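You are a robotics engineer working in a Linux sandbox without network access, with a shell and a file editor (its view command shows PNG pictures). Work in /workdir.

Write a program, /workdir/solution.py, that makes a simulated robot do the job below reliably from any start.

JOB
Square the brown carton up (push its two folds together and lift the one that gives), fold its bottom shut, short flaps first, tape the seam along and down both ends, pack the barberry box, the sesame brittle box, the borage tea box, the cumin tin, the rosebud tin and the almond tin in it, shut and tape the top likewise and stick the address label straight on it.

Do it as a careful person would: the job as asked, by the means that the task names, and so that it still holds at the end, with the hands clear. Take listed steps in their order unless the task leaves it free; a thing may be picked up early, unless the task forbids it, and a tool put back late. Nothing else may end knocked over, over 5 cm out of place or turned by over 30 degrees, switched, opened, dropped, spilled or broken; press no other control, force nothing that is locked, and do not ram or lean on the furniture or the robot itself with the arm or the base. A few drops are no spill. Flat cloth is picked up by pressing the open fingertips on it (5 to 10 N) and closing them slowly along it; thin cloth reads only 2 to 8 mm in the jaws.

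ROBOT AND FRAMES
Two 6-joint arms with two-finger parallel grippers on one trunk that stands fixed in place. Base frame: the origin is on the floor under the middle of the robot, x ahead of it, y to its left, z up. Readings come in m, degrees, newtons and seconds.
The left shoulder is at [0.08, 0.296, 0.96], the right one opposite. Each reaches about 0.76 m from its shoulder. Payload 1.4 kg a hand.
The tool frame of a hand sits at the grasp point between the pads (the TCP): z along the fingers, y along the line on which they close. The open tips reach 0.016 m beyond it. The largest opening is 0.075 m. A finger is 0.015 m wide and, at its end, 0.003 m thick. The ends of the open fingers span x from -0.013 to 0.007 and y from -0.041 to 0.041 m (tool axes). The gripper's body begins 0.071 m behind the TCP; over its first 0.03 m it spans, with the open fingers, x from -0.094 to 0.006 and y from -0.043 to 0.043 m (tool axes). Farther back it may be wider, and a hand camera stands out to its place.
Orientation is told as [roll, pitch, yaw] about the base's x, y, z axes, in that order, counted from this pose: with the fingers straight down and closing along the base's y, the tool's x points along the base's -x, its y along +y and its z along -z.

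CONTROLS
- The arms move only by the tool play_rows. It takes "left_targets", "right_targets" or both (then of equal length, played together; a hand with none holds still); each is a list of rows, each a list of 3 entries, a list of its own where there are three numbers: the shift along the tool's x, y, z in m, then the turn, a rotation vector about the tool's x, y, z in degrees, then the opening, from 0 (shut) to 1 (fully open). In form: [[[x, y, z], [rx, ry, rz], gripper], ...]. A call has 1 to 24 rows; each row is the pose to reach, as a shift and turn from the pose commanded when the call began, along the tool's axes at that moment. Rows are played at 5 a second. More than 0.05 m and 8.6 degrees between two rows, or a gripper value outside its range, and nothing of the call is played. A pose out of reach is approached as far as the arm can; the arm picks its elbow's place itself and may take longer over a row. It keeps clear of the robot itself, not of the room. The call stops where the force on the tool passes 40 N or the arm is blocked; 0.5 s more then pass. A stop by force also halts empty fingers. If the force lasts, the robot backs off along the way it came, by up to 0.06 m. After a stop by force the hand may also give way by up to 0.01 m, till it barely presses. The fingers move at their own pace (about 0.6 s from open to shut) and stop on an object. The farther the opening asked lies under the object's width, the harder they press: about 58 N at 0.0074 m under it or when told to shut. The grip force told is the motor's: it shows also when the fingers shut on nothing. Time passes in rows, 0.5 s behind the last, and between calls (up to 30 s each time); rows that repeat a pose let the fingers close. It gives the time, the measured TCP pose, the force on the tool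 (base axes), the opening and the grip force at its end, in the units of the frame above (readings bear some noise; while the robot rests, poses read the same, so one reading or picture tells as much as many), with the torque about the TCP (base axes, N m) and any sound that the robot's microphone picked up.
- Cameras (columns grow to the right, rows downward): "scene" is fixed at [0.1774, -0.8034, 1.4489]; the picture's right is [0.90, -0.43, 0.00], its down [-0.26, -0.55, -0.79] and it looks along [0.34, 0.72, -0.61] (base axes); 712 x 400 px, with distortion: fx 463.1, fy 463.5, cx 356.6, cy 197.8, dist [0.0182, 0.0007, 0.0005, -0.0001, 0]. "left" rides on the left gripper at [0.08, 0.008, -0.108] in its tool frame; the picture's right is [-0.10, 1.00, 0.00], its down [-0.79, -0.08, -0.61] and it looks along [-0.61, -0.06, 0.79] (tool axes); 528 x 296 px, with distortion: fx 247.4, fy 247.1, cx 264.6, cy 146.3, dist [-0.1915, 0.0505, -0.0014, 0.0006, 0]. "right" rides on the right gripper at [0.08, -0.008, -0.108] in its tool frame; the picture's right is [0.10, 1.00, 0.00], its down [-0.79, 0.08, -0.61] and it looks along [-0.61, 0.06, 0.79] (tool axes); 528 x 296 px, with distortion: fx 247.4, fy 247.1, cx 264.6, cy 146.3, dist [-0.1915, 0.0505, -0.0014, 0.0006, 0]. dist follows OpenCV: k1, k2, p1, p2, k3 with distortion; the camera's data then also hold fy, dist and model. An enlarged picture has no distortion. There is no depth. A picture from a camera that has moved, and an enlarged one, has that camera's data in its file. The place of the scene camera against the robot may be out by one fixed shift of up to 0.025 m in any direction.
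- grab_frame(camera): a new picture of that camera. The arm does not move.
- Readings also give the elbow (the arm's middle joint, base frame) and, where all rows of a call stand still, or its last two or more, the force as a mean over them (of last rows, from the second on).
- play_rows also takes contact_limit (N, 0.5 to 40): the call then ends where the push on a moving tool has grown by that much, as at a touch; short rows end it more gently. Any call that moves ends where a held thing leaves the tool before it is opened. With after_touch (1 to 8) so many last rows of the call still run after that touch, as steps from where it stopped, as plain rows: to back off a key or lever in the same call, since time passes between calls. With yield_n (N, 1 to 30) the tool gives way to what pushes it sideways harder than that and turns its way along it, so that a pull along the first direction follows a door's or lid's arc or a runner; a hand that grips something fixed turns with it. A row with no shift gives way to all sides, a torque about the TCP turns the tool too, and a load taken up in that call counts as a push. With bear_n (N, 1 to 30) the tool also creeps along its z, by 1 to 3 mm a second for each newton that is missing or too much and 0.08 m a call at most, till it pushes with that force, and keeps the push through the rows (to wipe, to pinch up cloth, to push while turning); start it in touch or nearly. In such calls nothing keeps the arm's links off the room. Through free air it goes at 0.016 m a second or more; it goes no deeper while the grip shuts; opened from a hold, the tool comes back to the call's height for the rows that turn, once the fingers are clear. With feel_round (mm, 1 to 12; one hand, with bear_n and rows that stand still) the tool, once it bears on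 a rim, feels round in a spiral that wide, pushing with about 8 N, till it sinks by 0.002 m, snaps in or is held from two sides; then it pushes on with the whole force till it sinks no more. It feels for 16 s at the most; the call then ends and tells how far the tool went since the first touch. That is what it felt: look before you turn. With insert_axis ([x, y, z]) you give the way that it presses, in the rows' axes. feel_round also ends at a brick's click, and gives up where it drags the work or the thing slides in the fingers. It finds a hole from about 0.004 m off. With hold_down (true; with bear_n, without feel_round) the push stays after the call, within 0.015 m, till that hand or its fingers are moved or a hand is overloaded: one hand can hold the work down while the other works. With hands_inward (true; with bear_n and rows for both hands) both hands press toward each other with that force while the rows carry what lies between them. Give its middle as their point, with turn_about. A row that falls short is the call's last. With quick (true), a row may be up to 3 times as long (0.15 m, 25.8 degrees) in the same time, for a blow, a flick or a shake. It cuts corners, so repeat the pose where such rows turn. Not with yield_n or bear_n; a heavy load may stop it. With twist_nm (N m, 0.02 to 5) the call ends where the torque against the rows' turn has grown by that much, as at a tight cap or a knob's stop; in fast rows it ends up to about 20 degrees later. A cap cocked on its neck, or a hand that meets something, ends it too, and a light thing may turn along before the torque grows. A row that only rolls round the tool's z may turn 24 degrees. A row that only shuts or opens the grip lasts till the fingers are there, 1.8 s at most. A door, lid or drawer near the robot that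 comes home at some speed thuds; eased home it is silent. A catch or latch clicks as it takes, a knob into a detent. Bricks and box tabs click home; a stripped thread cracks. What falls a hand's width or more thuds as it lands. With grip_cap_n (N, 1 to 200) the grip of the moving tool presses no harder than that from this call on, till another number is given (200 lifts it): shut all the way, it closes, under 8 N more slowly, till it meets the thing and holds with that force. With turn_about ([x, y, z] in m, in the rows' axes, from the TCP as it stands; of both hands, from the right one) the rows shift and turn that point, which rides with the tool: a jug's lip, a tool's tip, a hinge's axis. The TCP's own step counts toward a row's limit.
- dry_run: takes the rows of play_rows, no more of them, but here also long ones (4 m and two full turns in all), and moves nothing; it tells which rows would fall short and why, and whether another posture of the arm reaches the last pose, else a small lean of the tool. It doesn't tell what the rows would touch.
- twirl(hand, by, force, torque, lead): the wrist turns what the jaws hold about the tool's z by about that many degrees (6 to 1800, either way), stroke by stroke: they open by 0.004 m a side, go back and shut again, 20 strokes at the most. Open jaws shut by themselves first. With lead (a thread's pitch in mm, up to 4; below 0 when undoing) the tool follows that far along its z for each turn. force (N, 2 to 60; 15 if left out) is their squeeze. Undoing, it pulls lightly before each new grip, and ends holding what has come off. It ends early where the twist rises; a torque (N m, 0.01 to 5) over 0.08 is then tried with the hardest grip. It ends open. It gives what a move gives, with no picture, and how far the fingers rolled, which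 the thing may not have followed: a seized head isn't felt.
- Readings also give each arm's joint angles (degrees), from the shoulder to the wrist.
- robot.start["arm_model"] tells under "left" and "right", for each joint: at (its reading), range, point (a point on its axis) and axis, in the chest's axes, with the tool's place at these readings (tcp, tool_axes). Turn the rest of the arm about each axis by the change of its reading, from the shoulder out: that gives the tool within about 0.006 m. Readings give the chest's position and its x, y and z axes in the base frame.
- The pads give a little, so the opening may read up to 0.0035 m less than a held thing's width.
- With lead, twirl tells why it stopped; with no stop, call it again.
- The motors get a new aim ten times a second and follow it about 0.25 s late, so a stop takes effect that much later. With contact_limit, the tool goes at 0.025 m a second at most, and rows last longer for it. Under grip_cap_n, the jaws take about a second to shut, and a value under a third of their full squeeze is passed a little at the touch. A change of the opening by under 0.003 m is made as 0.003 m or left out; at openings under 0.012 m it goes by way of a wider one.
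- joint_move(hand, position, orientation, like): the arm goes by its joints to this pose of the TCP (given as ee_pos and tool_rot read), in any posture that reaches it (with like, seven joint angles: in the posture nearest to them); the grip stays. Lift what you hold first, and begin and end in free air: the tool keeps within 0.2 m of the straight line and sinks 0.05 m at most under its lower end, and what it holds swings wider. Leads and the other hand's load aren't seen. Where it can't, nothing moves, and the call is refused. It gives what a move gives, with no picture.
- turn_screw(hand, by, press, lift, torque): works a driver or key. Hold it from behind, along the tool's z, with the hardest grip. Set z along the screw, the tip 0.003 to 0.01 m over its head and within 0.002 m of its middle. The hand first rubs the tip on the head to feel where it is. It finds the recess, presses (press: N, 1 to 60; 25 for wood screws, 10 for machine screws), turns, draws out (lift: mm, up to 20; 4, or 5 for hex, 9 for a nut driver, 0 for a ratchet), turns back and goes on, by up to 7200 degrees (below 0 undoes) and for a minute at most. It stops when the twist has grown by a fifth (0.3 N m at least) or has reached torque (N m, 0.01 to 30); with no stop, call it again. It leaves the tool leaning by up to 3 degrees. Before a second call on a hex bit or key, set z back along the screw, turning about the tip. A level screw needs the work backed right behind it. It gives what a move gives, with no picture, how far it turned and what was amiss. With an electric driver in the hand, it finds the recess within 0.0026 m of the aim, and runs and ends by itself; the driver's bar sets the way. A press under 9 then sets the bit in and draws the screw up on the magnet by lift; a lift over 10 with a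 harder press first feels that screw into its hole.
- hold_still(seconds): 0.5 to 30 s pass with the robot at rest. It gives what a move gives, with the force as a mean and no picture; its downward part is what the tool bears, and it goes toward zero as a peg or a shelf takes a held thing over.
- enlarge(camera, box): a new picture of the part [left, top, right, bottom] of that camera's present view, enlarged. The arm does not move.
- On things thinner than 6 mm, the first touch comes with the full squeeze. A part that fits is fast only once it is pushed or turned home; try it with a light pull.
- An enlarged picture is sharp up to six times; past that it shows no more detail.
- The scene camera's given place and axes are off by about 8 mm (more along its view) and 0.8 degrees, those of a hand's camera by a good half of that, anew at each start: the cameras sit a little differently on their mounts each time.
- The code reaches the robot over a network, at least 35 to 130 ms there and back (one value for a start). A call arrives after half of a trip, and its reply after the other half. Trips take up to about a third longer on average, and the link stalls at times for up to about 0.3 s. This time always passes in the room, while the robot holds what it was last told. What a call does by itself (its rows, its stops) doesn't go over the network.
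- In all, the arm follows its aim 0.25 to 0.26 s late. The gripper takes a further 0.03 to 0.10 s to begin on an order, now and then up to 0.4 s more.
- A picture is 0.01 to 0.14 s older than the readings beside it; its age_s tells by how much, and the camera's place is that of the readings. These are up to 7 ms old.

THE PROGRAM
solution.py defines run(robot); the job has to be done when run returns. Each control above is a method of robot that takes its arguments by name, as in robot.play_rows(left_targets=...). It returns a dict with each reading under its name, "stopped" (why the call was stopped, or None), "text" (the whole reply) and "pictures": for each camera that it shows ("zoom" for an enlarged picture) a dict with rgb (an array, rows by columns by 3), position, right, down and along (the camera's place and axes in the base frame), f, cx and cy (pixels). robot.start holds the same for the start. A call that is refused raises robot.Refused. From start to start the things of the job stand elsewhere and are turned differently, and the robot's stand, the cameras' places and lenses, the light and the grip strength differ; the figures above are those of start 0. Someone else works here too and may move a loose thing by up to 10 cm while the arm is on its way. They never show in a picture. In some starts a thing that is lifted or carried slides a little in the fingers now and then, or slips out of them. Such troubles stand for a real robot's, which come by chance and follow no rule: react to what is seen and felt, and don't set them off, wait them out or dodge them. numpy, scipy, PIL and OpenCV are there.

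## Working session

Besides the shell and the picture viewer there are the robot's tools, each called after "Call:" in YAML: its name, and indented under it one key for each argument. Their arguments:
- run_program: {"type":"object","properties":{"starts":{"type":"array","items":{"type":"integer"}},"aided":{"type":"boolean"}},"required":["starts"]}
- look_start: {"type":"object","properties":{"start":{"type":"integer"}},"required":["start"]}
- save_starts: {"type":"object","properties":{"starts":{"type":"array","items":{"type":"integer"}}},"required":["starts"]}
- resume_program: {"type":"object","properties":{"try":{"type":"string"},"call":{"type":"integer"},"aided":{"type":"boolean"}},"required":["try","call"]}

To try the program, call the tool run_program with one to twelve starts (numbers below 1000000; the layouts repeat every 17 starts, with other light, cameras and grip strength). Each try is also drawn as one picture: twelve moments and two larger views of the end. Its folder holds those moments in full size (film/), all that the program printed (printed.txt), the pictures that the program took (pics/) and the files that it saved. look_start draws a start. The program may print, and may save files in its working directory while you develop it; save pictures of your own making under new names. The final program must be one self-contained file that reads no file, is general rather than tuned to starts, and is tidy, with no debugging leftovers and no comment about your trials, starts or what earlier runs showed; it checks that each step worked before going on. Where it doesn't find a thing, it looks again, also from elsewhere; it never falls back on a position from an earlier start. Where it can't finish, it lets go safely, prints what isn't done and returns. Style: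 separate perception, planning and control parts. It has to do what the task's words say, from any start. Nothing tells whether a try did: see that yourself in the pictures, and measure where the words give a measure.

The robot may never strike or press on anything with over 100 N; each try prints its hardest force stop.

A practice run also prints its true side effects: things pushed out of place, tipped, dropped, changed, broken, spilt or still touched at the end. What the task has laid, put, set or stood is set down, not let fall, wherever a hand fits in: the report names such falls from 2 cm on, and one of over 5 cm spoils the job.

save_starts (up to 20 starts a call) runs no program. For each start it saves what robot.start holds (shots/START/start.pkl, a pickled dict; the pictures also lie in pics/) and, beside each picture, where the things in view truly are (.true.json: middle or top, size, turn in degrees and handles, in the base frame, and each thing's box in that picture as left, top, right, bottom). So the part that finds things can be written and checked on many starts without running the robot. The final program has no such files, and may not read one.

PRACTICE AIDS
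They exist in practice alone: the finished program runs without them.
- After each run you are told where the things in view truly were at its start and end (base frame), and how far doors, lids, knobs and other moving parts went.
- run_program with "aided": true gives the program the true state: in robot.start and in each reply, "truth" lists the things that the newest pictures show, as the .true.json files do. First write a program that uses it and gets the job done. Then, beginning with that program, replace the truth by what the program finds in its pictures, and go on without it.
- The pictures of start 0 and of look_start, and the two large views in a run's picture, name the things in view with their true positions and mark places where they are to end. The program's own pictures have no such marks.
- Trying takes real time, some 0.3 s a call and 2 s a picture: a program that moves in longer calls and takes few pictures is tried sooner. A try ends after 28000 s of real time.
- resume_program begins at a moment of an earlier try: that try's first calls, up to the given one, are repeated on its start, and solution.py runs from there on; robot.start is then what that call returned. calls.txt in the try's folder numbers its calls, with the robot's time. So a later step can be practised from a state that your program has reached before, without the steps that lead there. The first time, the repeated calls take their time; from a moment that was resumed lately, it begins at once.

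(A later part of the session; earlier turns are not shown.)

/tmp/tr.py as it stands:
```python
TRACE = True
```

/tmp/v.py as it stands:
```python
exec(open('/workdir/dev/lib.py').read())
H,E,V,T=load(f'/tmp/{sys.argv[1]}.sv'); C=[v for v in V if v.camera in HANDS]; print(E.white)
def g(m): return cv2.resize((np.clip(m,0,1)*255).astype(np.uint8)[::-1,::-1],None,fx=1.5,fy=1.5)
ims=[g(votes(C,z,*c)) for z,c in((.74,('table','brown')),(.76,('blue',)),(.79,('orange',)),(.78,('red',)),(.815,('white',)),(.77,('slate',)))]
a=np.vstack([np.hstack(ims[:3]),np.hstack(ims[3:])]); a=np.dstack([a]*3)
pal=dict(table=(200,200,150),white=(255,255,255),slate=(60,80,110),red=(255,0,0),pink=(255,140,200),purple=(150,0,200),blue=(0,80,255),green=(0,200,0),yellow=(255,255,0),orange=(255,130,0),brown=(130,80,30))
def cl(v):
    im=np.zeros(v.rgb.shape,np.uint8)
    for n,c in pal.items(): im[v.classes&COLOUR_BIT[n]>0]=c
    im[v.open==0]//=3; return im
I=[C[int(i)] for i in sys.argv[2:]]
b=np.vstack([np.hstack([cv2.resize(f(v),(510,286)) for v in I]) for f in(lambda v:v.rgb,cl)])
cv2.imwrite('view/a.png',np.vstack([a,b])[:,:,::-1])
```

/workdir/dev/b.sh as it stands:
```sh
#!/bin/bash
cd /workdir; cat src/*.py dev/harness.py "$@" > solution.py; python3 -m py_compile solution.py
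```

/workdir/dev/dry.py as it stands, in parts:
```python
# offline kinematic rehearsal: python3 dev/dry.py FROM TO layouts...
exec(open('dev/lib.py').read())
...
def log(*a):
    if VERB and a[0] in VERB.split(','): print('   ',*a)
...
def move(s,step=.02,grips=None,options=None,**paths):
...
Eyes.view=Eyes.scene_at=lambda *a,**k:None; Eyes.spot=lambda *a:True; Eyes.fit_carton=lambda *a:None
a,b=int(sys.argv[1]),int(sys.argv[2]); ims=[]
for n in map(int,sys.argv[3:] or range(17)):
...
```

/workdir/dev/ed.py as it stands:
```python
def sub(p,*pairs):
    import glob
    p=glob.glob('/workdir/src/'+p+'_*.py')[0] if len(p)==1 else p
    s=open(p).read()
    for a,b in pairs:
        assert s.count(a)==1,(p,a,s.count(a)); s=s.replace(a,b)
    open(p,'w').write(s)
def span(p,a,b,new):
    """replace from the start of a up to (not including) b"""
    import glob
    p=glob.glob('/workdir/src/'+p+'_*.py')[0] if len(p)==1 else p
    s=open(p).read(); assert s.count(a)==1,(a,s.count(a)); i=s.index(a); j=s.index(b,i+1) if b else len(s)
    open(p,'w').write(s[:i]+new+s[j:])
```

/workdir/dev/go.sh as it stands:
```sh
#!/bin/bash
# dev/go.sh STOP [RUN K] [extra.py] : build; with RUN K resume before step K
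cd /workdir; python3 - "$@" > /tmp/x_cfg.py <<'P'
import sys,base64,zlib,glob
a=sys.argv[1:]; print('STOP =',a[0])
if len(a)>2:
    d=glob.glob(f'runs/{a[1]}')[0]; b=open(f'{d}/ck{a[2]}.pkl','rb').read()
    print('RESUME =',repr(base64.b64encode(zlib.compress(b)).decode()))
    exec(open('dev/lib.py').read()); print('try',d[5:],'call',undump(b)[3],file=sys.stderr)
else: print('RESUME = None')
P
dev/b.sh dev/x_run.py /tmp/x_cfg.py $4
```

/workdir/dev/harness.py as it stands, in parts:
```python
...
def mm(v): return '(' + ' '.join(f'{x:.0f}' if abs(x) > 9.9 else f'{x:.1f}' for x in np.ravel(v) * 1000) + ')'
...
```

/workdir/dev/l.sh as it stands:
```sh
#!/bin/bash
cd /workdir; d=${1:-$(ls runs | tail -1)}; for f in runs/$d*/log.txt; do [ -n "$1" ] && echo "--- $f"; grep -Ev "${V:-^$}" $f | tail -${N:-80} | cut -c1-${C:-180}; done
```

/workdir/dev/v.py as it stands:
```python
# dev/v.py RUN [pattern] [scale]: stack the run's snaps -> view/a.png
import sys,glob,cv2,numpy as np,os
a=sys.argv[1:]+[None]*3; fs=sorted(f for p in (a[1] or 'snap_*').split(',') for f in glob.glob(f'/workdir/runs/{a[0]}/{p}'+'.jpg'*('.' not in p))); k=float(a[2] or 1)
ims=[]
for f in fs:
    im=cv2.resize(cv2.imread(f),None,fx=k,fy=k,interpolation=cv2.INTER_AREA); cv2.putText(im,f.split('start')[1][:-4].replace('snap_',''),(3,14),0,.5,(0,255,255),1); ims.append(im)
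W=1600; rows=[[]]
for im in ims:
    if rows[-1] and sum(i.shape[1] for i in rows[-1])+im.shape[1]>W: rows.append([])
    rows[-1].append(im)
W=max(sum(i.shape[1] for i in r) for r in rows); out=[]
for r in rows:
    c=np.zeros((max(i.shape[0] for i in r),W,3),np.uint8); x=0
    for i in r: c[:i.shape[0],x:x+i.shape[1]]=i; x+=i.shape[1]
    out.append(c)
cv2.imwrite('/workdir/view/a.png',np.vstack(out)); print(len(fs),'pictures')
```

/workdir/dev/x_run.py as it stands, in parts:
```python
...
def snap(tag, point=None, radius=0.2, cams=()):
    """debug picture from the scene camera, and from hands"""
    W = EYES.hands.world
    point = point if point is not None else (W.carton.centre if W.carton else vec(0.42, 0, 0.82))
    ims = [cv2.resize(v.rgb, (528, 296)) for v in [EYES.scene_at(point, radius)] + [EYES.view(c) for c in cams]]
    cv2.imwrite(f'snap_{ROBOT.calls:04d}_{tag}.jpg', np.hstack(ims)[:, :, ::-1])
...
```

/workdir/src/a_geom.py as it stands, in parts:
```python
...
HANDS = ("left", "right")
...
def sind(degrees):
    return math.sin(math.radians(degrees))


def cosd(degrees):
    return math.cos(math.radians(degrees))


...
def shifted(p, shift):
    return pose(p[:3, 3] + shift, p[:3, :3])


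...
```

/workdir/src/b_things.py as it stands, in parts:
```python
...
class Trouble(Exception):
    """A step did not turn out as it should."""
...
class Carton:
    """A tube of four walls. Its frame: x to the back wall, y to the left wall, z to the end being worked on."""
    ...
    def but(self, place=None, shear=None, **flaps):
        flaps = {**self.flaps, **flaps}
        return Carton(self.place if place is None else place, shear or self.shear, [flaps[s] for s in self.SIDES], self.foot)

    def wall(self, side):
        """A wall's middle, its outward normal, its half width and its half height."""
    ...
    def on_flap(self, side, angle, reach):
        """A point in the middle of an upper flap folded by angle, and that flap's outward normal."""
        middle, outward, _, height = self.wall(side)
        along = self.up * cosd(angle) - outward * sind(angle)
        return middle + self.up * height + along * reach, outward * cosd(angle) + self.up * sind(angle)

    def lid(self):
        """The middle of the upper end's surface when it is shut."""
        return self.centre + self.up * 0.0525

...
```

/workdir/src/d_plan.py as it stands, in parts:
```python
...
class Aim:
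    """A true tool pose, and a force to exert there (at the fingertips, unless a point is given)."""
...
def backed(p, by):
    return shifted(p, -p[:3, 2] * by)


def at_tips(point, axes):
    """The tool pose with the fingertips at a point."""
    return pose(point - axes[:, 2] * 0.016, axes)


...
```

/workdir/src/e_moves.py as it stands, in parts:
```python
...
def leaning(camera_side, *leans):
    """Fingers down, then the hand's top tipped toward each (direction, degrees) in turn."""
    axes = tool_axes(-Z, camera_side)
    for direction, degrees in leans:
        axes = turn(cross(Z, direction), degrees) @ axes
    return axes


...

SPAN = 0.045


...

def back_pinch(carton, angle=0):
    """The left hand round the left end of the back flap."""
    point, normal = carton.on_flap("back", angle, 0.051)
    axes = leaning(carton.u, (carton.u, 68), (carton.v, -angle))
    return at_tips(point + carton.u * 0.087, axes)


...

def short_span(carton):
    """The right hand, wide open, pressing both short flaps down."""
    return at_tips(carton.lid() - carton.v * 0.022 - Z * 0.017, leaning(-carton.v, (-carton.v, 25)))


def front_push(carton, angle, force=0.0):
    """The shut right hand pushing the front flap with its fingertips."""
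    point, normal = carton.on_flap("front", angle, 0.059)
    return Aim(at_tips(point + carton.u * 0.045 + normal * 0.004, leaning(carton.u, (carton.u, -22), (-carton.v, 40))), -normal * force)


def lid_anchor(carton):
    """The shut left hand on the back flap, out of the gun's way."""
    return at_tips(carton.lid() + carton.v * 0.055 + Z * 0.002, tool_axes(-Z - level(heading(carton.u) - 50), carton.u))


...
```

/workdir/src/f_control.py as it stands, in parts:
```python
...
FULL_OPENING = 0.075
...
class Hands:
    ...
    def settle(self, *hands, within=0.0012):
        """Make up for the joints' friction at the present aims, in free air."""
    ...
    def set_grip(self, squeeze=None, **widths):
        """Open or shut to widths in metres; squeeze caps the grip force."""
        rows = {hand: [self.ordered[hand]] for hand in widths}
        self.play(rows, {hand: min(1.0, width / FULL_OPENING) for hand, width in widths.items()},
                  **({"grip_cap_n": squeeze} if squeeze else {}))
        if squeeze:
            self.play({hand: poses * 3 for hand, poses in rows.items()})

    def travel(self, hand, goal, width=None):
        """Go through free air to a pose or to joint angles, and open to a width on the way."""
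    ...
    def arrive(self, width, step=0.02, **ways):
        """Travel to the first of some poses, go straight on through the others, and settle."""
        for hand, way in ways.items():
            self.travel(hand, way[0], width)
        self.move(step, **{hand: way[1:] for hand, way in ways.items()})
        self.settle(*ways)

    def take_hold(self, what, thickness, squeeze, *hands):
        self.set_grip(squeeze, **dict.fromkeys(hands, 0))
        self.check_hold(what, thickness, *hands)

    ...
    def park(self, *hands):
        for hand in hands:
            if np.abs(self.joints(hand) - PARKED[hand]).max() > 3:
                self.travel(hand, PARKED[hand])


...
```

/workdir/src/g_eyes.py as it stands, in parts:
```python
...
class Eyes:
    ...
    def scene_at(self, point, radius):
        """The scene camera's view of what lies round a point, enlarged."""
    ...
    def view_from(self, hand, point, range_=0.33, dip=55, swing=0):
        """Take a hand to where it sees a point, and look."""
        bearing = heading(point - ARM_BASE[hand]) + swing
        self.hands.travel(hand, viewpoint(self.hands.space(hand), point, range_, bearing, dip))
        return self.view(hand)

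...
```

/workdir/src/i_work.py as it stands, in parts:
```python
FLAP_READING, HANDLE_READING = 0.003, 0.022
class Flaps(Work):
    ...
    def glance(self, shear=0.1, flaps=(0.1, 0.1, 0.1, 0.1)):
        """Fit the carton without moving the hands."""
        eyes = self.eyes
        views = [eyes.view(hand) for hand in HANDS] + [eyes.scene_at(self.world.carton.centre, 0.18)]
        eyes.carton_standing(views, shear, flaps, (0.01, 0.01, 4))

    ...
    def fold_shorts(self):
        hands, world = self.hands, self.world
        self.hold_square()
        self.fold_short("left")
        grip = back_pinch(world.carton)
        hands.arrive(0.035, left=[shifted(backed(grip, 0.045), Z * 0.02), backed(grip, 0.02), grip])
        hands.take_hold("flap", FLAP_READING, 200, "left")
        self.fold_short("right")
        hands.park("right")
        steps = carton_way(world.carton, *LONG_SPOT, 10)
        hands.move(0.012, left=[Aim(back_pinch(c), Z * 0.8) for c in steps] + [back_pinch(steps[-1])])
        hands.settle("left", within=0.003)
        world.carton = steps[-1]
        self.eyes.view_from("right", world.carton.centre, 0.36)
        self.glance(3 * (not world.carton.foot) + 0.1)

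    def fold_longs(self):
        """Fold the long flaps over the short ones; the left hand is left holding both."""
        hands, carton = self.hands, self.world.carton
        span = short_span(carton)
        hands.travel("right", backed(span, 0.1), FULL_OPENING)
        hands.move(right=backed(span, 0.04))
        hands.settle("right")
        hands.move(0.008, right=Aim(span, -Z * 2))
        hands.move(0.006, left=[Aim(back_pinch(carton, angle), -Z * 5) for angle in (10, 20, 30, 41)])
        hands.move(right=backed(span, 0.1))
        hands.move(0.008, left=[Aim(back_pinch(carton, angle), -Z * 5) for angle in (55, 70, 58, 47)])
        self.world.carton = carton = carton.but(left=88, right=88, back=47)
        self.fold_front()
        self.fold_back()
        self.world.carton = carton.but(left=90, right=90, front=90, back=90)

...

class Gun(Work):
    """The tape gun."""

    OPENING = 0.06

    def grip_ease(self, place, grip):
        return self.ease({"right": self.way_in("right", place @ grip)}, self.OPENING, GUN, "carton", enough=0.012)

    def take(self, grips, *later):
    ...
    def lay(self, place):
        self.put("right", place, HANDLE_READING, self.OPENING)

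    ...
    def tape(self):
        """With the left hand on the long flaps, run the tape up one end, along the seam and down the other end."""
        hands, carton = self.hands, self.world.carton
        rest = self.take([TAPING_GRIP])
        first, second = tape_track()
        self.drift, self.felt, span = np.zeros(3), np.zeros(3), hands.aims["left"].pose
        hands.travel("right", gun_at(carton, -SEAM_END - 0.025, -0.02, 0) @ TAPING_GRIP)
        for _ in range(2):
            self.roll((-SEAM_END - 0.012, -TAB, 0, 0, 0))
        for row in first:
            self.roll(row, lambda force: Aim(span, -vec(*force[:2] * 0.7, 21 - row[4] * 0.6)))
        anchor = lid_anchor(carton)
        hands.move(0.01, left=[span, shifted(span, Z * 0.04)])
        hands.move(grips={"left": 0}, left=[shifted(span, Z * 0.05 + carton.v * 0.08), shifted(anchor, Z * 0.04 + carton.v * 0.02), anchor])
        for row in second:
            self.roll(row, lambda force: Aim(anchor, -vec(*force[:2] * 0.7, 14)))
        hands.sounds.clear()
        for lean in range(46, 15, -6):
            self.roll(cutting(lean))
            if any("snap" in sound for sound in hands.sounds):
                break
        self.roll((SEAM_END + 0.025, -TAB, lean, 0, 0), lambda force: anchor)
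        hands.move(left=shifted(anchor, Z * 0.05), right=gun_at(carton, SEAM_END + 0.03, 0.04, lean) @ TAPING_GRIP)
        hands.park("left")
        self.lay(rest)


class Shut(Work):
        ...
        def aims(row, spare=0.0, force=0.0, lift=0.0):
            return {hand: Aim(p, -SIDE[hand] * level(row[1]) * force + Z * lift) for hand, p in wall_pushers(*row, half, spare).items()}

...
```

```bash
cd /workdir && sed -n '/    def push_folds/,$p' src/h_work.py; ls /tmp/dry13_*
```

```text
    def push_folds(self, higher):
        """Push the folds together, lift the right one and lead it over beyond square; else tell how to change the height."""
        hands, carton = self.hands, self.world.carton
        rise = self.reach_folds(higher=higher)

        def push(angle, force, lift=0.06, step=0.005):
            """Tells how much closer the fingertips are than the folds would be at this angle."""
            poses = fold_pushers(carton, angle=angle)
            line = unit(tips_of(poses["right"]) - tips_of(poses["left"]))
            ways = (-carton.u - Z * 0.1, carton.u + Z * lift) if angle <= 45 else (-carton.u * 0.75 - Z * 0.25, -line)
            hands.move(step, **{hand: Aim(shifted(poses[hand], rise[hand]), way * force) for hand, way in zip(HANDS, ways)})
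            closer = (hands.lag("right") - hands.lag("left")) @ line
            log('push', angle, force, mm(closer), mm(hands.lag('left')), mm(hands.lag('right')))  #D
            return closer - force * 0.00025

        flat = push(0, 5, -0.15)
        for angle, force in ((8, 6), (8, 12), (10, 17), (13, 19), (24, 17), (24, 22), (24, 27)):
            closer = flat if flat > 0.015 else push(angle, force, 0.06 * (force > 6))
            if closer > 0.018 or flat > 0.015 or (angle == 24 and closer > flat - 0.003):
                break
        slipped = max(flat + 0.003, closer) > 0.018
        if slipped or closer < flat - 0.003:
            push(0, 4, 0, 0.01)
            self.leave_folds()
            return -0.0015 if slipped else 0.0012
        for angle, force in ((32, 8), (45, 5), (55, 4), (66, 4), (77, 4), (88, 4), (97, 4), (107, 4)):
            push(angle, force, step=0.008)
        left, right = (hands.aims[hand].pose for hand in HANDS)
        hands.move(0.008, left=left, right=shifted(right, (Z - carton.u) * 0.03))
        self.world.carton = carton.opened(52)
        hands.move(left=self.way_in("left", left)[0], right=relaxed(hands.arms["right"], shifted(right, Z * 0.03 - carton.u * 0.13)))
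        return 0

    def stand_up(self):
        """Lift the tube by its upper bottom flap, until it stands bottom up."""
        hands, carton = self.hands, self.world.carton
        _, hand, lean = self.plan_lift(carton, ())
        hands.park(OTHER[hand])
        grip = lifting_grip(carton, hand, lean)
        hands.arrive(FULL_OPENING, **{hand: [backed(grip, 0.04), grip]})
        hands.move(0.007, {hand: 0}, {"grip_cap_n": 25}, **{hand: shifted(grip, Z * 0.045)})
        way = standing_up(carton, hand, lean)
        hands.move(**{hand: shifted(grip, Z * 0.06)})
        hands.take_hold("flap", FLAP_READING, 25, hand)
        hands.move(0.012, **{hand: way})
        hands.check_hold("flap", FLAP_READING, hand)
        centre = way[-1][:3, 3] + carton.up * 0.075 * sind(carton.shear) + carton.u * 0.075 * cosd(carton.shear)
        self.world.carton = Carton.standing(*centre[:2], heading(carton.u), carton.shear)
        hands.set_grip(**{hand: 0.04})
        hands.move(**{hand: self.way_in(hand, way[-1], 0.065)[1::-1]})
/tmp/dry13_10.pkl
/tmp/dry13_11.pkl
/tmp/dry13_12.pkl
/tmp/dry13_13.pkl
/tmp/dry13_14.pkl
/tmp/dry13_15.pkl
/tmp/dry13_16.pkl
/tmp/dry13_17.pkl
/tmp/dry13_18.pkl
/tmp/dry13_19.pkl
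/tmp/dry13_2.pkl
/tmp/dry13_20.pkl
/tmp/dry13_21.pkl
/tmp/dry13_22.pkl
/tmp/dry13_23.pkl
/tmp/dry13_24.pkl
/tmp/dry13_3.pkl
/tmp/dry13_4.pkl
/tmp/dry13_5.pkl
/tmp/dry13_6.pkl
/tmp/dry13_7.pkl
/tmp/dry13_8.pkl
/tmp/dry13_9.pkl
```

```bash
cd /workdir && python3 - <<'E'
s=open('dev/dry.py').read()
s=s.replace("a,b=int(sys.argv[1])","""_lag=Hands.lag
def lag(s,h):
    st=traceback.extract_stack()
    if st[-2].name=='push':
        a=s.aims[h]; return a.force*.0002
    return _lag(s,h)
Hands.lag=lag
a,b=int(sys.argv[1])""")
open('dev/dry.py','w').write(s)
E
python3 dev/dry.py 1 8 13 2>&1 | tail -8; dev/go.sh 7 '070*' 6 /tmp/tr.py
```

```text
13 8s calls 179   FAIL 3 square the carton: the carton does not open @square:288try 070_start13 call 263
```

```bash
cd /workdir && sed -i 's/return a.force\*.0002/return -a.force*.000125/' dev/dry.py && python3 dev/dry.py 1 8 13 2>&1 | tail -8
```

```text
13 16s calls 189   7: tape:247 arms 7
```

Call:
resume_program:
  try: "070_start13"
  call: 263
  aided: true

```text
start 13: the program ran to its end; ended at 536 s after 71 calls; force stops 0; side effects: pc carton left bottom is still touched; pc carton front bottom is still touched; picture: runs/074_start13/film.png
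truly, at the start (base frame, m): brown carton middle [0.398, 0.084, 0.742], turned -90.0 degrees; barberry box middle [0.627, 0.404, 0.758], turned -34.0 degrees; brown carton inside top [0.353, 0.084, 0.818], turned -90.0 degrees; sesame brittle box middle [0.387, 0.292, 0.755], turned 38.0 degrees; borage tea box middle [0.587, 0.266, 0.76], turned -62.0 degrees; cumin tin middle [0.424, 0.397, 0.759], turned -56.0 degrees; rosebud tin middle [0.282, 0.316, 0.76], turned 137.0 degrees; almond tin middle [0.305, 0.409, 0.76], turned -60.0 degrees; address label middle [0.558, -0.449, 0.815], turned -81.0 degrees; brown carton back bottom flap middle [0.308, -0.065, 0.751], turned to 0.0 degrees (shut 90.0, open 0.0); brown carton right bottom flap middle [0.311, -0.1, 0.744], turned to -0.0 degrees (shut 90.0, open 0.0); brown carton front bottom flap middle [0.309, 0.085, 0.742], turned to 0.0 degrees (shut 90.0, open 0.0); brown carton left bottom flap middle [0.313, 0.12, 0.748], turned to 0.0 degrees (shut 90.0, open 0.0); brown carton back wall middle [0.397, -0.066, 0.751], turned to 178.0 degrees (shut 90.0, open 0.0); brown carton right wall middle [0.396, -0.101, 0.744], turned to 2.0 degrees (shut 90.0, open 0.0); brown carton left wall middle [0.398, 0.119, 0.748], turned to 2.0 degrees (shut 90.0, open 0.0)
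truly, at the end (base frame, m): brown carton middle [0.326, 0.02, 0.866], turned -8.0 degrees; brown carton inside top [0.337, 0.096, 0.911], turned -8.0 degrees; borage tea box middle [0.587, 0.266, 0.76], turned -62.0 degrees; address label middle [0.558, -0.449, 0.815], turned -81.0 degrees; brown carton left bottom flap middle [0.258, 0.106, 0.891], turned to 126.2 degrees (shut 90.0, open 0.0); brown carton left wall middle [0.228, 0.111, 0.867], turned to 88.2 degrees (shut 90.0, open 0.0); brown carton back wall middle [0.352, 0.172, 0.867], turned to 91.8 degrees (shut 90.0, open 0.0); brown carton back bottom flap middle [0.349, 0.154, 0.951], turned to 28.4 degrees (shut 90.0, open 0.0); brown carton left top flap middle [0.227, 0.112, 0.782], turned to -1.3 degrees (shut 90.0, open 0.0); brown carton right bottom flap middle [0.412, 0.087, 0.915], turned to 87.2 degrees (shut 90.0, open 0.0); brown carton back top flap middle [0.351, 0.171, 0.778], turned to 1.3 degrees (shut 90.0, open 0.0); brown carton front top flap middle [0.326, 0.021, 0.778], turned to 0.6 degrees (shut 90.0, open 0.0); brown carton front bottom flap middle [0.326, 0.021, 0.955], turned to 1.9 degrees (shut 90.0, open 0.0); brown carton right wall middle [0.45, 0.081, 0.867], turned to 88.2 degrees (shut 90.0, open 0.0); brown carton right top flap middle [0.449, 0.081, 0.782], turned to 0.7 degrees (shut 90.0, open 0.0); carton leaflet middle [0.754, -0.06, 0.873], turned -94.0 degrees
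truly, parts that move: brown carton back bottom flap turns from 90 (shut) to 0 (open) degrees: 0 at the start, 0 to 49.9 on the way, 28.4 at the end; brown carton right bottom flap turns from 90 (shut) to 0 (open) degrees: -0 at the start, -0 to 102.1 on the way, 87.2 at the end; brown carton front bottom flap turns from 90 (shut) to 0 (open) degrees: 0 at the start, -1.4 to 18.4 on the way, 1.9 at the end; brown carton left bottom flap turns from 90 (shut) to 0 (open) degrees: 0 at the start, 0 to 126.3 on the way, 126.2 at the end; brown carton back wall turns from 90 (shut) to 0 (open) degrees: 178 at the start, 91.5 to 178 on the way, 91.8 at the end; brown carton right wall turns from 90 (shut) to 0 (open) degrees: 2 at the start, 2 to 88.2 on the way, 88.2 at the end; brown carton left wall turns from 90 (shut) to 0 (open) degrees: 2 at the start, 2 to 88.5 on the way, 88.2 at the end; brown carton left top flap turns from 90 (shut) to 0 (open) degrees: -1.3 at the start, -1.3 to -1.3 on the way, -1.3 at the end
```

```bash
cd /workdir && N=46 dev/l.sh | cut -c1-130; python3 dev/v.py '074*' 'snap_*' 0.6
```

```text
[263] == 6 fold the long bottom flaps t=477
[265]   fold_longs:2193 R(1.4 -2.0 -2.3) C(444 1.0 911) y-31 t90 sh87 b:81,100,-0,0 t:-1,-,-,-
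[267]   fold_longs:2194 R(-0.3 1.1 -4.1) C(444 1.0 911) y-31 t90 sh87 b:81,100,-0,0 t:-,-,1,-
[269]   fold_longs:2195 R(0.2 -0.2 1.3) C(444 1.0 911) y-31 t90 sh87 b:81,100,-0,0 t:-,-,1,-
[271]   fold_longs:2195 R(-1.4 0.3 2.7) C(444 1.0 911) y-31 t90 sh87 b:81,100,-0,0 t:-,-,1,-
[273]   fold_longs:2195 R(-0.4 -0.7 2.3) C(444 1.0 911) y-31 t90 sh87 b:81,100,-0,0 t:-,-,1,-
[275]   fold_longs:2196 R(4.9 5.2 -1.8) C(444 2.0 911) y-31 t90 sh87 b:102,102,-0,0 t:-,-,0,-
[277]   fold_longs:2197 L(1.6 0.2 -2.4) C(447 0.0 911) y-31 t90 sh87 b:102,102,-0,39 t:-,-,0,-
[279]   fold_longs:2198 R(0.8 -2.3 4.0) C(447 0.0 911) y-31 t90 sh87 b:102,102,-1,39 t:-1,-,-,-
[281]   fold_longs:2199 L(1.0 0.9 -1.0) C(447 0.0 911) y-31 t90 sh87 b:84,89,-1,47 t:-1,-,-,-
[283]   fold_front:2209 R(1.8 -0.5 1.3) C(447 0.0 911) y-31 t90 sh87 b:84,89,-1,47 t:-1,-,-,1
[285]   fold_front:2209 R(2.1 1.0 -0.4) C(447 0.0 911) y-31 t90 sh87 b:84,89,-1,47 t:-1,-,-,1
[287]   fold_front:2209 R(-1.4 0.6 -1.0) C(447 0.0 911) y-31 t90 sh87 b:84,89,-1,47 t:-1,-,-,1
[289]   fold_front:2209 R(-0.8 -0.6 -1.3) C(447 0.0 911) y-31 t90 sh87 b:84,89,-1,47 t:-1,-,-,1
[291]   fold_front:2209 R(-0.8 -0.4 -1.2) C(447 0.0 911) y-31 t90 sh87 b:84,89,-1,47 t:-1,-,-,1
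[293]   fold_front:2213 R(1.2 2.1 1.6) L(1.1 0.7 -0.8) C(447 0.0 911) y-31 t90 sh87 b:84,89,0,47 t:-1,-,-,1
[293] front 0 0.0 (2.5) (1.2 2.1 1.6)
[295]   fold_front:2213 R(1.3 1.9 1.1) L(0.9 0.2 -1.1) C(449 1.0 911) y-31 t90 sh88 b:85,88,6,47 t:-1,-,-,2
[295] front 8 3 (2.1) (1.3 1.9 1.1)
[297]   fold_front:2213 R(-0.9 2.3 0.3) L(-0.4 -2.5 -1.2) C(453 5.0 911) y-30 t90 sh88 b:85,88,11,48 t:-1,-,-,4
[297] front 16 5.2 (1.4) (-0.9 2.3 0.3)
[299]   fold_front:2213 R(0.5 3.4 3.3) L(-0.7 -6.3 -0.5) C(455 10 911) y-29 t90 sh88 b:85,88,15,48 t:-1,-,0,-
[299] front 26 7.2 (1.4) (0.5 3.4 3.3)
[301]   fold_front:2213 R(3.5 8.3 6.3) L(-1.6 -8.2 -0.4) C(457 12 911) y-29 t90 sh88 b:86,88,18,48 t:-1,-,0,-
[301] front 36 7.7 (3.5) (3.5 8.3 6.3)
[303]   fold_front:2213 R(8.3 16 24) L(-2.0 -15 0.0) C(461 24 911) y-27 t90 sh88 b:86,88,12,49 t:-1,-,-0,-
[303] front 48 9.0 (-5.6) (8.3 16 24)
[305]   fold_front:2213 R(11 19 24) L(-2.5 -20 0.4) C(463 31 911) y-25 t90 sh88 b:85,88,7,49 t:-1,-,-1,-
[305] front 60 7.0 (-10) (11 19 24)
[307]   fold_front:2213 R(13 20 17) L(-3.1 -23 0.3) C(464 36 911) y-24 t90 sh88 b:85,89,6,50 t:-1,-,-2,-
[307] front 72 3.5 (-8.3) (13 20 17)
[309]   fold_front:2213 R(11 19 8.4) L(-4.4 -28 0.8) C(466 42 911) y-24 t90 sh88 b:85,89,6,50 t:-1,-,-2,-
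[309] front 84 2.0 (-6.0) (11 19 8.4)
[311]   fold_front:2213 R(11 19 2.5) L(-4.8 -28 1.0) C(466 43 911) y-23 t90 sh88 b:85,89,5,50 t:-1,-,-3,-
[311] front 90 2.0 (-2.5) (11 19 2.5)
[313]   fold_front:2219 R(13 29 61) L(-4.0 -20 -2.9) C(464 31 913) y-26 t88 sh88 b:84,88,5,41 t:-1,-,1,-
[318]   fold_back:2225 L(-3.1 -14 -1.2) C(432 -39 866) y-24 t90 sh88 b:84,88,5,36 t:-1,1,1,-
[320]   fold_back:2227 L(-2.3 -0.4 -4.4) C(436 -25 866) y-9 t90 sh88 b:84,88,5,34 t:-1,1,-0,-
[322]   fold_back:2228 L(0.3 0.9 -8.0) C(436 -22 866) y-9 t90 sh88 b:84,88,5,32 t:-1,1,-0,-
[324]   fold_back:2229 L(14 -6.9 17) C(434 58 915) y-11 t90 sh88 b:122,88,3,29 t:-1,1,1,-
[329]   fold_back:2231 L(63 -52 67) R(3.7 4.4 12) C(337 96 911) y-8 t90 sh88 b:126,87,2,28 t:-1,-,1,1
[331]   fold_back:2232 R(0.4 -2.7 5.9) C(337 96 911) y-8 t90 sh88 b:126,87,2,28 t:-1,-,1,1
[331] spanned (63 -52 67)
3 pictures
```

View /workdir/view/a.png

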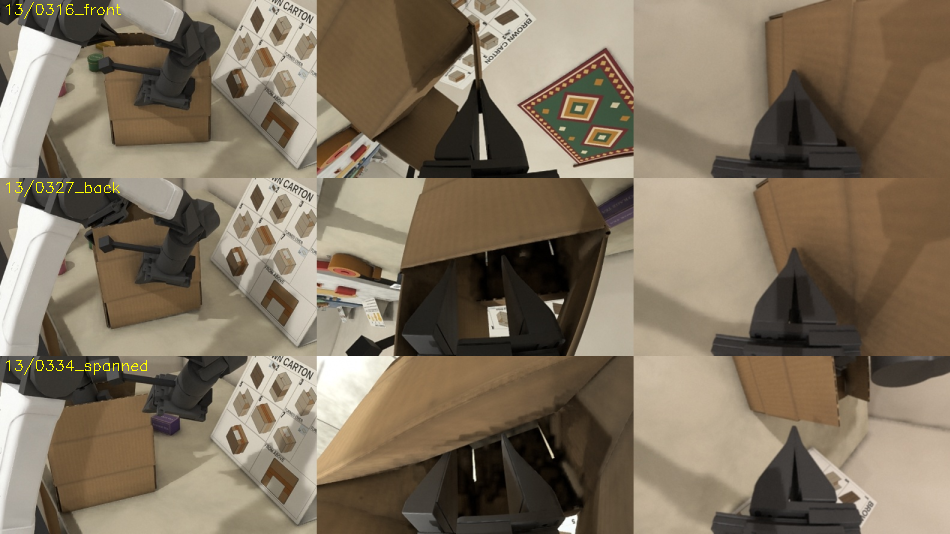

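```bash
cd /workdir && cat > /tmp/e.py <<'E'
exec(open('dev/ed.py').read())
span('i','    def fold_longs(self):','class Gun(Work)','''    def pinch_long(self, side):
        grip = long_pinch(self.world.carton, side)
        self.hands.arrive(0.035, left=[shifted(backed(grip, 0.045), Z * 0.02), backed(grip, 0.02), grip])
        self.hands.take_hold("flap", FLAP_READING, 200, "left")

    def twist_long(self, side, *angles):
        self.hands.move(0.008, left=[Aim(long_pinch(self.world.carton, side, angle), -Z * 5) for angle in angles])

    def crease_long(self, side):
        """Twist the pinched flap nearly flat, and let it go where it springs back to."""
        hands, grip = self.hands, long_pinch(self.world.carton, side, LONG_REST)
        self.twist_long(side, 55, 66, 76)
        self.twist_long(side, 62, 50)
        hands.move(0.008, left=grip)
        hands.set_grip(left=0.026)
        hands.move(0.012, left=backed(grip, 0.05))
        self.world.carton = self.world.carton.but(left=86, right=86, **{side: LONG_REST})

    def fold_longs(self):
        """Crease the long flaps over the short ones and press both flat; the left hand is left holding them."""
        hands, world = self.hands, self.world
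        span = short_span(world.carton)
        hands.travel("right", backed(span, 0.1), FULL_OPENING)
        hands.move(right=backed(span, 0.04))
        hands.settle("right")
        hands.move(0.008, right=Aim(span, -Z * 2))
        self.twist_long("back", 10, 20, 30, 41)
        hands.move(right=backed(span, 0.1))
        self.crease_long("back")
        self.eyes.view_from("right", world.carton.centre, 0.36)
        self.pinch_long("front")
        self.twist_long("front", 10, 20, 30, 41)
        self.crease_long("front")
        hands.travel("left", shifted(long_span(world.carton, 45).pose, Z * 0.06), FULL_OPENING)
        self.glance(flaps=(0.1, 0.1, 6, 6))
        carton = world.carton
        hands.move(left=shifted(long_span(carton, 45).pose, Z * 0.03))
        hands.settle("left")
        for angle, force in ((45, 0), (47, 3), (55, 7), (65, 13), (77, 17), (90, 21)):
            hands.move(0.006, {"left": min(1, span_width(angle) / FULL_OPENING)}, left=long_span(carton, angle, force))
        log('spanned', mm(hands.lag('left'))); snap('spanned', cams=HANDS)  #D
        if hands.lag("left")[2] < -0.012:
            raise Trouble("the long flaps do not go down")
        world.carton = carton.but(left=90, right=90, front=90, back=90)


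''')
sub('i',('''        grip = back_pinch(world.carton)
        hands.arrive(0.035, left=[shifted(backed(grip, 0.045), Z * 0.02), backed(grip, 0.02), grip])
        hands.take_hold("flap", FLAP_READING, 200, "left")
''','''        self.pinch_long("back")
'''),('[Aim(back_pinch(c), Z * 0.8) for c in steps] + [back_pinch(steps[-1])]','[Aim(long_pinch(c, "back"), Z * 0.8) for c in steps] + [long_pinch(steps[-1], "back")]'))
span('e','def back_pinch(','def short_span','''def long_pinch(carton, side, angle=0):
    """The left hand round the left end of a long flap."""
    axes = leaning(carton.u, (carton.u, 68), (carton.wall(side)[1], -angle))
    return at_tips(carton.on_flap(side, angle, 0.051)[0] + carton.u * 0.087, axes)


def span_width(angle):
    return 2 * (0.077 - 0.056 * sind(angle) + 0.002 * cosd(angle))


def long_span(carton, angle, force=0.0):
    """The open left hand, a fingertip on each of the long flaps as they stand at an angle."""
    height = 0.056 * cosd(angle) + 0.002 * sind(angle) - 0.002
    return Aim(at_tips(carton.lid() + carton.u * 0.085 + Z * height, leaning(carton.u, (carton.u, 35))), -Z * force)


''')
span('e','def front_push(','def lid_anchor','')
sub('e',('SPAN = 0.045\n','LONG_REST = 42\n'))
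E
python3 /tmp/e.py; python3 dev/dry.py 6 8 13 2>&1 | tail -8;  dev/go.sh 7 '070*' 6 /tmp/tr.py
```

```text
13 3s calls 82   7: tape:244 arms 9try 070_start13 call 263
```

Call:
resume_program:
  try: "070_start13"
  call: 263
  aided: true

```text
start 13: the program ran to its end; ended at 551 s after 77 calls; force stops 0; side effects: pc carton back bottom is still touched; pc carton front bottom is still touched; picture: runs/075_start13/film.png
truly, at the start (base frame, m): brown carton middle [0.398, 0.084, 0.742], turned -90.0 degrees; barberry box middle [0.627, 0.404, 0.758], turned -34.0 degrees; brown carton inside top [0.353, 0.084, 0.818], turned -90.0 degrees; sesame brittle box middle [0.387, 0.292, 0.755], turned 38.0 degrees; borage tea box middle [0.587, 0.266, 0.76], turned -62.0 degrees; cumin tin middle [0.424, 0.397, 0.759], turned -56.0 degrees; rosebud tin middle [0.282, 0.316, 0.76], turned 137.0 degrees; almond tin middle [0.305, 0.409, 0.76], turned -60.0 degrees; address label middle [0.558, -0.449, 0.815], turned -81.0 degrees; brown carton back bottom flap middle [0.308, -0.065, 0.751], turned to 0.0 degrees (shut 90.0, open 0.0); brown carton right bottom flap middle [0.311, -0.1, 0.744], turned to -0.0 degrees (shut 90.0, open 0.0); brown carton front bottom flap middle [0.309, 0.085, 0.742], turned to 0.0 degrees (shut 90.0, open 0.0); brown carton left bottom flap middle [0.313, 0.12, 0.748], turned to 0.0 degrees (shut 90.0, open 0.0); brown carton back wall middle [0.397, -0.066, 0.751], turned to 178.0 degrees (shut 90.0, open 0.0); brown carton right wall middle [0.396, -0.101, 0.744], turned to 2.0 degrees (shut 90.0, open 0.0); brown carton left wall middle [0.398, 0.119, 0.748], turned to 2.0 degrees (shut 90.0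, open 0.0)
truly, at the end (base frame, m): brown carton middle [0.407, -0.06, 0.866], turned -31.0 degrees; barberry box middle [0.355, 0.523, 0.758], turned -54.0 degrees; brown carton inside top [0.446, 0.006, 0.911], turned -31.0 degrees; sesame brittle box middle [0.504, 0.5, 0.755], turned 114.0 degrees; borage tea box middle [0.587, 0.266, 0.76], turned -62.0 degrees; cumin tin middle [0.424, 0.397, 0.759], turned -56.0 degrees; rosebud tin middle [0.282, 0.316, 0.76], turned 137.0 degrees; almond tin middle [0.305, 0.409, 0.76], turned -60.0 degrees; address label middle [0.558, -0.449, 0.815], turned -81.0 degrees; brown carton left bottom flap middle [0.385, 0.041, 0.913], turned to 90.0 degrees (shut 90.0, open 0.0); brown carton left wall middle [0.353, 0.062, 0.866], turned to 87.4 degrees (shut 90.0, open 0.0); brown carton front bottom flap middle [0.426, -0.028, 0.917], turned to 90.3 degrees (shut 90.0, open 0.0); brown carton back bottom flap middle [0.472, 0.035, 0.917], turned to 90.3 degrees (shut 90.0, open 0.0); brown carton back wall middle [0.491, 0.068, 0.866], turned to 92.6 degrees (shut 90.0, open 0.0); brown carton left top flap middle [0.353, 0.062, 0.782], turned to -1.3 degrees (shut 90.0, open 0.0); brown carton right bottom flap middle [0.513, -0.033, 0.913], turned to 90.0 degrees (shut 90.0, open 0.0)
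truly, parts that move: brown carton back bottom flap turns from 90 (shut) to 0 (open) degrees: 0 at the start, 0 to 90.3 on the way, 90.3 at the end; brown carton right bottom flap turns from 90 (shut) to 0 (open) degrees: -0 at the start, -0 to 101.5 on the way, 90 at the end; brown carton front bottom flap turns from 90 (shut) to 0 (open) degrees: 0 at the start, -1.3 to 90.3 on the way, 90.3 at the end; brown carton left bottom flap turns from 90 (shut) to 0 (open) degrees: 0 at the start, 0 to 101.6 on the way, 90 at the end; brown carton back wall turns from 90 (shut) to 0 (open) degrees: 178 at the start, 90.7 to 178 on the way, 92.6 at the end; brown carton right wall turns from 90 (shut) to 0 (open) degrees: 2 at the start, 2 to 87.4 on the way, 87.4 at the end; brown carton left wall turns from 90 (shut) to 0 (open) degrees: 2 at the start, 2 to 89.3 on the way, 87.4 at the end; brown carton left top flap turns from 90 (shut) to 0 (open) degrees: -1.3 at the start, -1.3 to -1.3 on the way, -1.3 at the end
```

```bash
cd /workdir && N=36 dev/l.sh | cut -c1-130; python3 dev/v.py '075*' 'snap_*,ov_*' 0.6
```

```text
[267]   fold_longs:2208 R(-0.1 0.7 -4.1) C(444 1.0 911) y-31 t90 sh87 b:81,100,-0,0 t:-,-,1,-
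[269]   fold_longs:2209 R(0.2 0.9 1.2) C(444 1.0 911) y-31 t90 sh87 b:81,100,-0,0 t:-,-,1,-
[271]   fold_longs:2209 R(-1.3 1.3 1.7) C(444 1.0 911) y-31 t90 sh87 b:81,100,-0,0 t:-,-,1,-
[273]   fold_longs:2209 R(-0.4 -0.3 1.1) C(444 1.0 911) y-31 t90 sh87 b:81,100,-0,0 t:-,-,1,-
[275]   fold_longs:2210 R(4.5 4.2 -1.6) C(444 2.0 911) y-31 t90 sh87 b:102,102,-0,0 t:-,-,0,-
[277]   twist_long:2191 L(2.4 0.1 -2.5) C(446 1.0 911) y-31 t90 sh87 b:102,101,-0,39 t:-,-,0,-
[279]   fold_longs:2212 R(1.1 -3.7 4.9) C(446 1.0 911) y-31 t90 sh87 b:102,101,-1,39 t:-1,-,-,-
[281]   twist_long:2191 L(0.7 0.8 -1.6) C(448 0.0 911) y-31 t90 sh87 b:88,89,-1,75 t:-1,-,-,-
[283]   twist_long:2191 L(2.0 1.5 -0.4) C(447 0.0 911) y-31 t90 sh87 b:87,89,-1,50 t:-1,-,-,-
[285]   crease_long:2198 L(1.9 0.8 -0.2) C(447 0.0 911) y-32 t90 sh87 b:87,89,-1,42 t:-1,-,-,-
[287]   crease_long:2199 L(1.6 -0.8 -0.7) C(447 0.0 911) y-32 t90 sh87 b:87,89,-1,37 t:-1,-,-,-
[289]   crease_long:2200 L(-0.4 0.2 -2.8) C(447 0.0 911) y-32 t90 sh87 b:87,89,-1,37 t:-1,-,-,-
[291]   view_from:1649 R(1.0 -0.8 1.3) C(447 0.0 911) y-32 t90 sh87 b:87,89,-1,37 t:-1,-,-,1
[294]   pinch_long:2187 L(-2.5 -0.0 -3.2) C(447 0.0 911) y-32 t90 sh87 b:87,89,-1,37 t:-1,-,-,-
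[296]   pinch_long:2187 L(1.2 -1.1 2.0) C(447 0.0 911) y-32 t90 sh87 b:87,89,-1,37 t:-1,-,-,-
[298]   pinch_long:2187 L(-0.2 0.9 -0.9) C(447 0.0 911) y-32 t90 sh87 b:87,89,-1,37 t:-1,-,-,-
[300]   pinch_long:2187 L(0.2 1.0 -0.9) C(447 0.0 911) y-32 t90 sh87 b:87,89,-1,37 t:-1,-,-,-
[302]   pinch_long:2187 L(-1.1 0.3 1.0) C(447 0.0 911) y-32 t90 sh87 b:87,89,-1,37 t:-1,-,-,-
[304]   pinch_long:2188 L(-0.9 0.3 0.9) C(448 2.0 911) y-32 t90 sh87 b:86,89,-0,37 t:-1,-,-,-
[306]   pinch_long:2188 L(-0.9 0.3 0.9) C(448 2.0 911) y-32 t90 sh87 b:86,89,-0,37 t:-1,-,-,-
[308]   twist_long:2191 L(1.0 -0.2 -0.9) C(447 3.0 912) y-32 t90 sh89 b:86,86,39,36 t:-1,-,-,-
[310]   twist_long:2191 L(0.2 -1.0 -1.2) C(447 5.0 911) y-31 t90 sh88 b:89,88,75,36 t:-1,-,-,-
[312]   twist_long:2191 L(0.1 -2.9 0.7) C(447 6.0 911) y-31 t90 sh88 b:89,88,51,36 t:-1,-,-,-
[314]   crease_long:2198 L(-0.6 -2.1 1.2) C(447 5.0 911) y-31 t90 sh88 b:88,88,43,36 t:-1,-,-,-
[316]   crease_long:2199 L(-0.2 -2.6 1.0) C(447 5.0 911) y-31 t90 sh88 b:88,88,37,36 t:-1,-,-,-
[318]   crease_long:2200 L(-1.1 1.2 -2.8) C(447 5.0 911) y-31 t90 sh88 b:88,88,37,36 t:-1,-,-,-
[320]   fold_longs:2218 L(0.0 -1.0 0.2) C(447 5.0 911) y-31 t90 sh88 b:88,88,37,36 t:-1,-,-,-
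[323] FIT (459 3.8) [148.8  87.4  86.   86.   36.1  37.1] moved (3.3 4.1) n514 s0.93 err (9.4 -0.2 0.5) -0.2d
[325]   fold_longs:2221 L(0.5 -0.6 0.7) C(447 5.0 911) y-31 t90 sh88 b:88,88,37,36 t:-1,-,-,-
[327]   fold_longs:2224 L(-3.6 4.1 -7.5) C(447 5.0 911) y-31 t90 sh88 b:88,88,44,41 t:-1,-,-,-
[329]   fold_longs:2224 L(-3.3 3.5 -5.9) C(447 5.0 911) y-31 t90 sh88 b:89,88,46,44 t:-1,-,-,-
[331]   fold_longs:2224 L(0.0 0.9 0.2) C(447 5.0 911) y-31 t90 sh87 b:89,89,59,55 t:-1,-,-,-
[333]   fold_longs:2224 L(0.6 -0.8 4.0) C(446 6.0 911) y-31 t90 sh87 b:89,89,74,71 t:-1,-,-,-
[335]   fold_longs:2224 L(1.0 -1.1 9.0) C(446 6.0 911) y-31 t90 sh87 b:90,90,90,90 t:-1,-,-,-
[337]   fold_longs:2224 L(1.9 -3.3 1.7) C(446 6.0 911) y-31 t90 sh87 b:90,90,90,90 t:-1,-,-,-
[337] spanned (1.9 -3.3 1.7)
2 pictures
```

View /workdir/view/a.png

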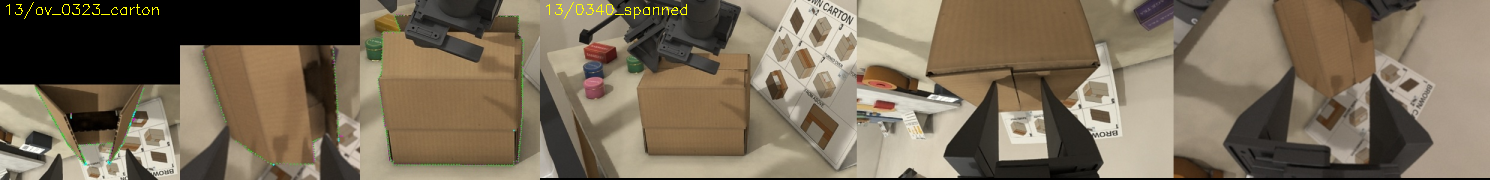

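```bash
cd /workdir && cat > /tmp/e.py <<'E'
exec(open('dev/ed.py').read())
span('i','        hands.travel("left", shifted(long_span(world.carton, 45).pose','class Gun(Work)','''        hands.travel("left", shifted(long_span(world.carton, 45).pose, Z * 0.06), FULL_OPENING)
        self.glance(flaps=(0.1, 0.1, 6, 6))
        self.press_longs()

    def press_longs(self):
        hands, carton = self.hands, self.world.carton
        way = way_astride(carton)
        hands.move(left=way[0])
        hands.settle("left")
        hands.move(0.007, left=way[1:])
        for angle, force in ((47, 3), (55, 7), (65, 12), (77, 16), (90, 20)):
            hands.move(0.006, {"left": min(1, span_width(angle) / FULL_OPENING)}, left=long_span(carton, angle, force))
        log('spanned', mm(hands.lag('left')))  #D
        self.world.carton = carton.but(left=90, right=90, front=90, back=90)
        self.glance(flaps=(0.1, 0.1, 4, 4))
        if np.linalg.norm(hands.lag("left")) > 0.015 or min(self.world.carton.flaps.values()) < 82:
            raise Trouble("the long flaps do not go down")


''')
sub('i',('self.twist_long(side, 55, 66, 76)\n        self.twist_long(side, 62, 50)','self.twist_long(side, 55, 66, 78)\n        self.twist_long(side, 62, 50)'))
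sub('e',('LONG_REST = 42\n','LONG_REST = 39\n'),('def short_span(','''def way_astride(carton):
    """The open hand hooks the back flap first, and draws it over till the other finger clears the front flap."""
    edges = [carton.on_flap(side, carton.flaps[side], Carton.FLAP)[0] for side in ("front", "back")]
    middle = sum(edges) / 2 + carton.u * 0.085
    return [at_tips(middle + carton.v * across + Z * height, leaning(carton.u, (carton.u, 35), (carton.v, lean)))
            for across, height, lean in ((0.008, 0.025, 14), (0.008, -0.002, 14), (-0.006, -0.004, 14), (-0.005, -0.014, 0))]


def short_span('''),('carton.on_flap(side, angle, 0.051)[0] + carton.u * 0.087','carton.on_flap(side, angle, 0.055)[0] + carton.u * 0.088'))
sub('i',('''        hands.park("left")
        self.lay(rest)''','''        hands.park("left")
        snap('taped')  #D
        self.lay(rest)'''))
E
python3 /tmp/e.py; python3 dev/dry.py 5 8 13 2>&1 | tail -8; cat > /tmp/af.py <<'E'
def after(H, E):
    c = H.world.carton
    H.park(*HANDS)
    ims = [E.view_from(h, c.lid() + c.u * s * .08, .27, 45, sw).rgb for h, s, sw in (('left', 1, 0),)]
    H.park('left')
    ims += [E.view_from('right', c.lid(), .27, 70, 0).rgb]
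    H.park('right')
    ims += [cv2.resize(E.scene_at(c.centre, .17).rgb, (528, 296))]
    cv2.imwrite('snap_9999_after.jpg', np.hstack(ims)[:, :, ::-1])
E
dev/go.sh 8 '070*' 6 /tmp/af.py
```

```text
13 4s calls 110   7: tape:250 arms 9try 070_start13 call 263
```

Call:
resume_program:
  try: "070_start13"
  call: 263
  aided: true

```text
start 13: the program ran to its end; ended at 586 s after 57 calls; force stops 0; side effects: none; picture: runs/076_start13/film.png
truly, at the start (base frame, m): brown carton middle [0.398, 0.084, 0.742], turned -90.0 degrees; barberry box middle [0.627, 0.404, 0.758], turned -34.0 degrees; brown carton inside top [0.353, 0.084, 0.818], turned -90.0 degrees; sesame brittle box middle [0.387, 0.292, 0.755], turned 38.0 degrees; borage tea box middle [0.587, 0.266, 0.76], turned -62.0 degrees; cumin tin middle [0.424, 0.397, 0.759], turned -56.0 degrees; rosebud tin middle [0.282, 0.316, 0.76], turned 137.0 degrees; almond tin middle [0.305, 0.409, 0.76], turned -60.0 degrees; address label middle [0.558, -0.449, 0.815], turned -81.0 degrees; brown carton back bottom flap middle [0.308, -0.065, 0.751], turned to 0.0 degrees (shut 90.0, open 0.0); brown carton right bottom flap middle [0.311, -0.1, 0.744], turned to -0.0 degrees (shut 90.0, open 0.0); brown carton front bottom flap middle [0.309, 0.085, 0.742], turned to 0.0 degrees (shut 90.0, open 0.0); brown carton left bottom flap middle [0.313, 0.12, 0.748], turned to 0.0 degrees (shut 90.0, open 0.0); brown carton back wall middle [0.397, -0.066, 0.751], turned to 178.0 degrees (shut 90.0, open 0.0); brown carton right wall middle [0.396, -0.101, 0.744], turned to 2.0 degrees (shut 90.0, open 0.0); brown carton left wall middle [0.398, 0.119, 0.748], turned to 2.0 degrees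 (shut 90.0, open 0.0)
truly, at the end (base frame, m): brown carton middle [0.403, -0.089, 0.866], turned -23.0 degrees; barberry box middle [0.355, 0.523, 0.758], turned -54.0 degrees; brown carton inside top [0.432, -0.018, 0.911], turned -23.0 degrees; sesame brittle box middle [0.504, 0.5, 0.755], turned 114.0 degrees; borage tea box middle [0.587, 0.266, 0.76], turned -62.0 degrees; cumin tin middle [0.424, 0.397, 0.759], turned -56.0 degrees; rosebud tin middle [0.282, 0.316, 0.76], turned 137.0 degrees; almond tin middle [0.305, 0.409, 0.76], turned -60.0 degrees; address label middle [0.558, -0.449, 0.815], turned -81.0 degrees; red tape gun middle [0.311, -0.549, 0.769], turned 36.0 degrees
truly, parts that move: brown carton back bottom flap turns from 90 (shut) to 0 (open) degrees: 0 at the start, 0 to 76.9 on the way, 37.2 at the end; brown carton right bottom flap turns from 90 (shut) to 0 (open) degrees: -0 at the start, -0 to 103.6 on the way, 88.5 at the end; brown carton front bottom flap turns from 90 (shut) to 0 (open) degrees: 0 at the start, -1.5 to 77.5 on the way, 37.4 at the end; brown carton left bottom flap turns from 90 (shut) to 0 (open) degrees: 0 at the start, 0 to 102.8 on the way, 88.4 at the end; brown carton back wall turns from 90 (shut) to 0 (open) degrees: 178 at the start, 90.7 to 178 on the way, 92.6 at the end; brown carton right wall turns from 90 (shut) to 0 (open) degrees: 2 at the start, 2 to 87.4 on the way, 87.4 at the end; brown carton left wall turns from 90 (shut) to 0 (open) degrees: 2 at the start, 2 to 89.3 on the way, 87.4 at the end; brown carton left top flap turns from 90 (shut) to 0 (open) degrees: -1.3 at the start, -1.3 to -1.3 on the way, -1.3 at the end
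```

```bash
cd /workdir && N=60 dev/l.sh | cut -c1-130; python3 dev/v.py '076*' 'snap_*' 0.8
```

```text
[263] == 6 fold the long bottom flaps t=477
[293] FIT (459 0.7) [149.2  87.4  86.   86.   37.2  29.8] moved (2.8 1.0) n505 s0.90 err (9.3 0.4 0.5) 0.2d
[303] spanned (17 -23 4.4)
[306] FIT (443 -21) [158.2  87.4  90.   90.   91.3  89.4] moved (-15 -21) n303 s0.63 err (8.7 -1.8 -0.5) 1.2d
[306] FAIL 6 Trouble('the long flaps do not go down') fold_longs:2228>press_longs:2242
2 pictures
```

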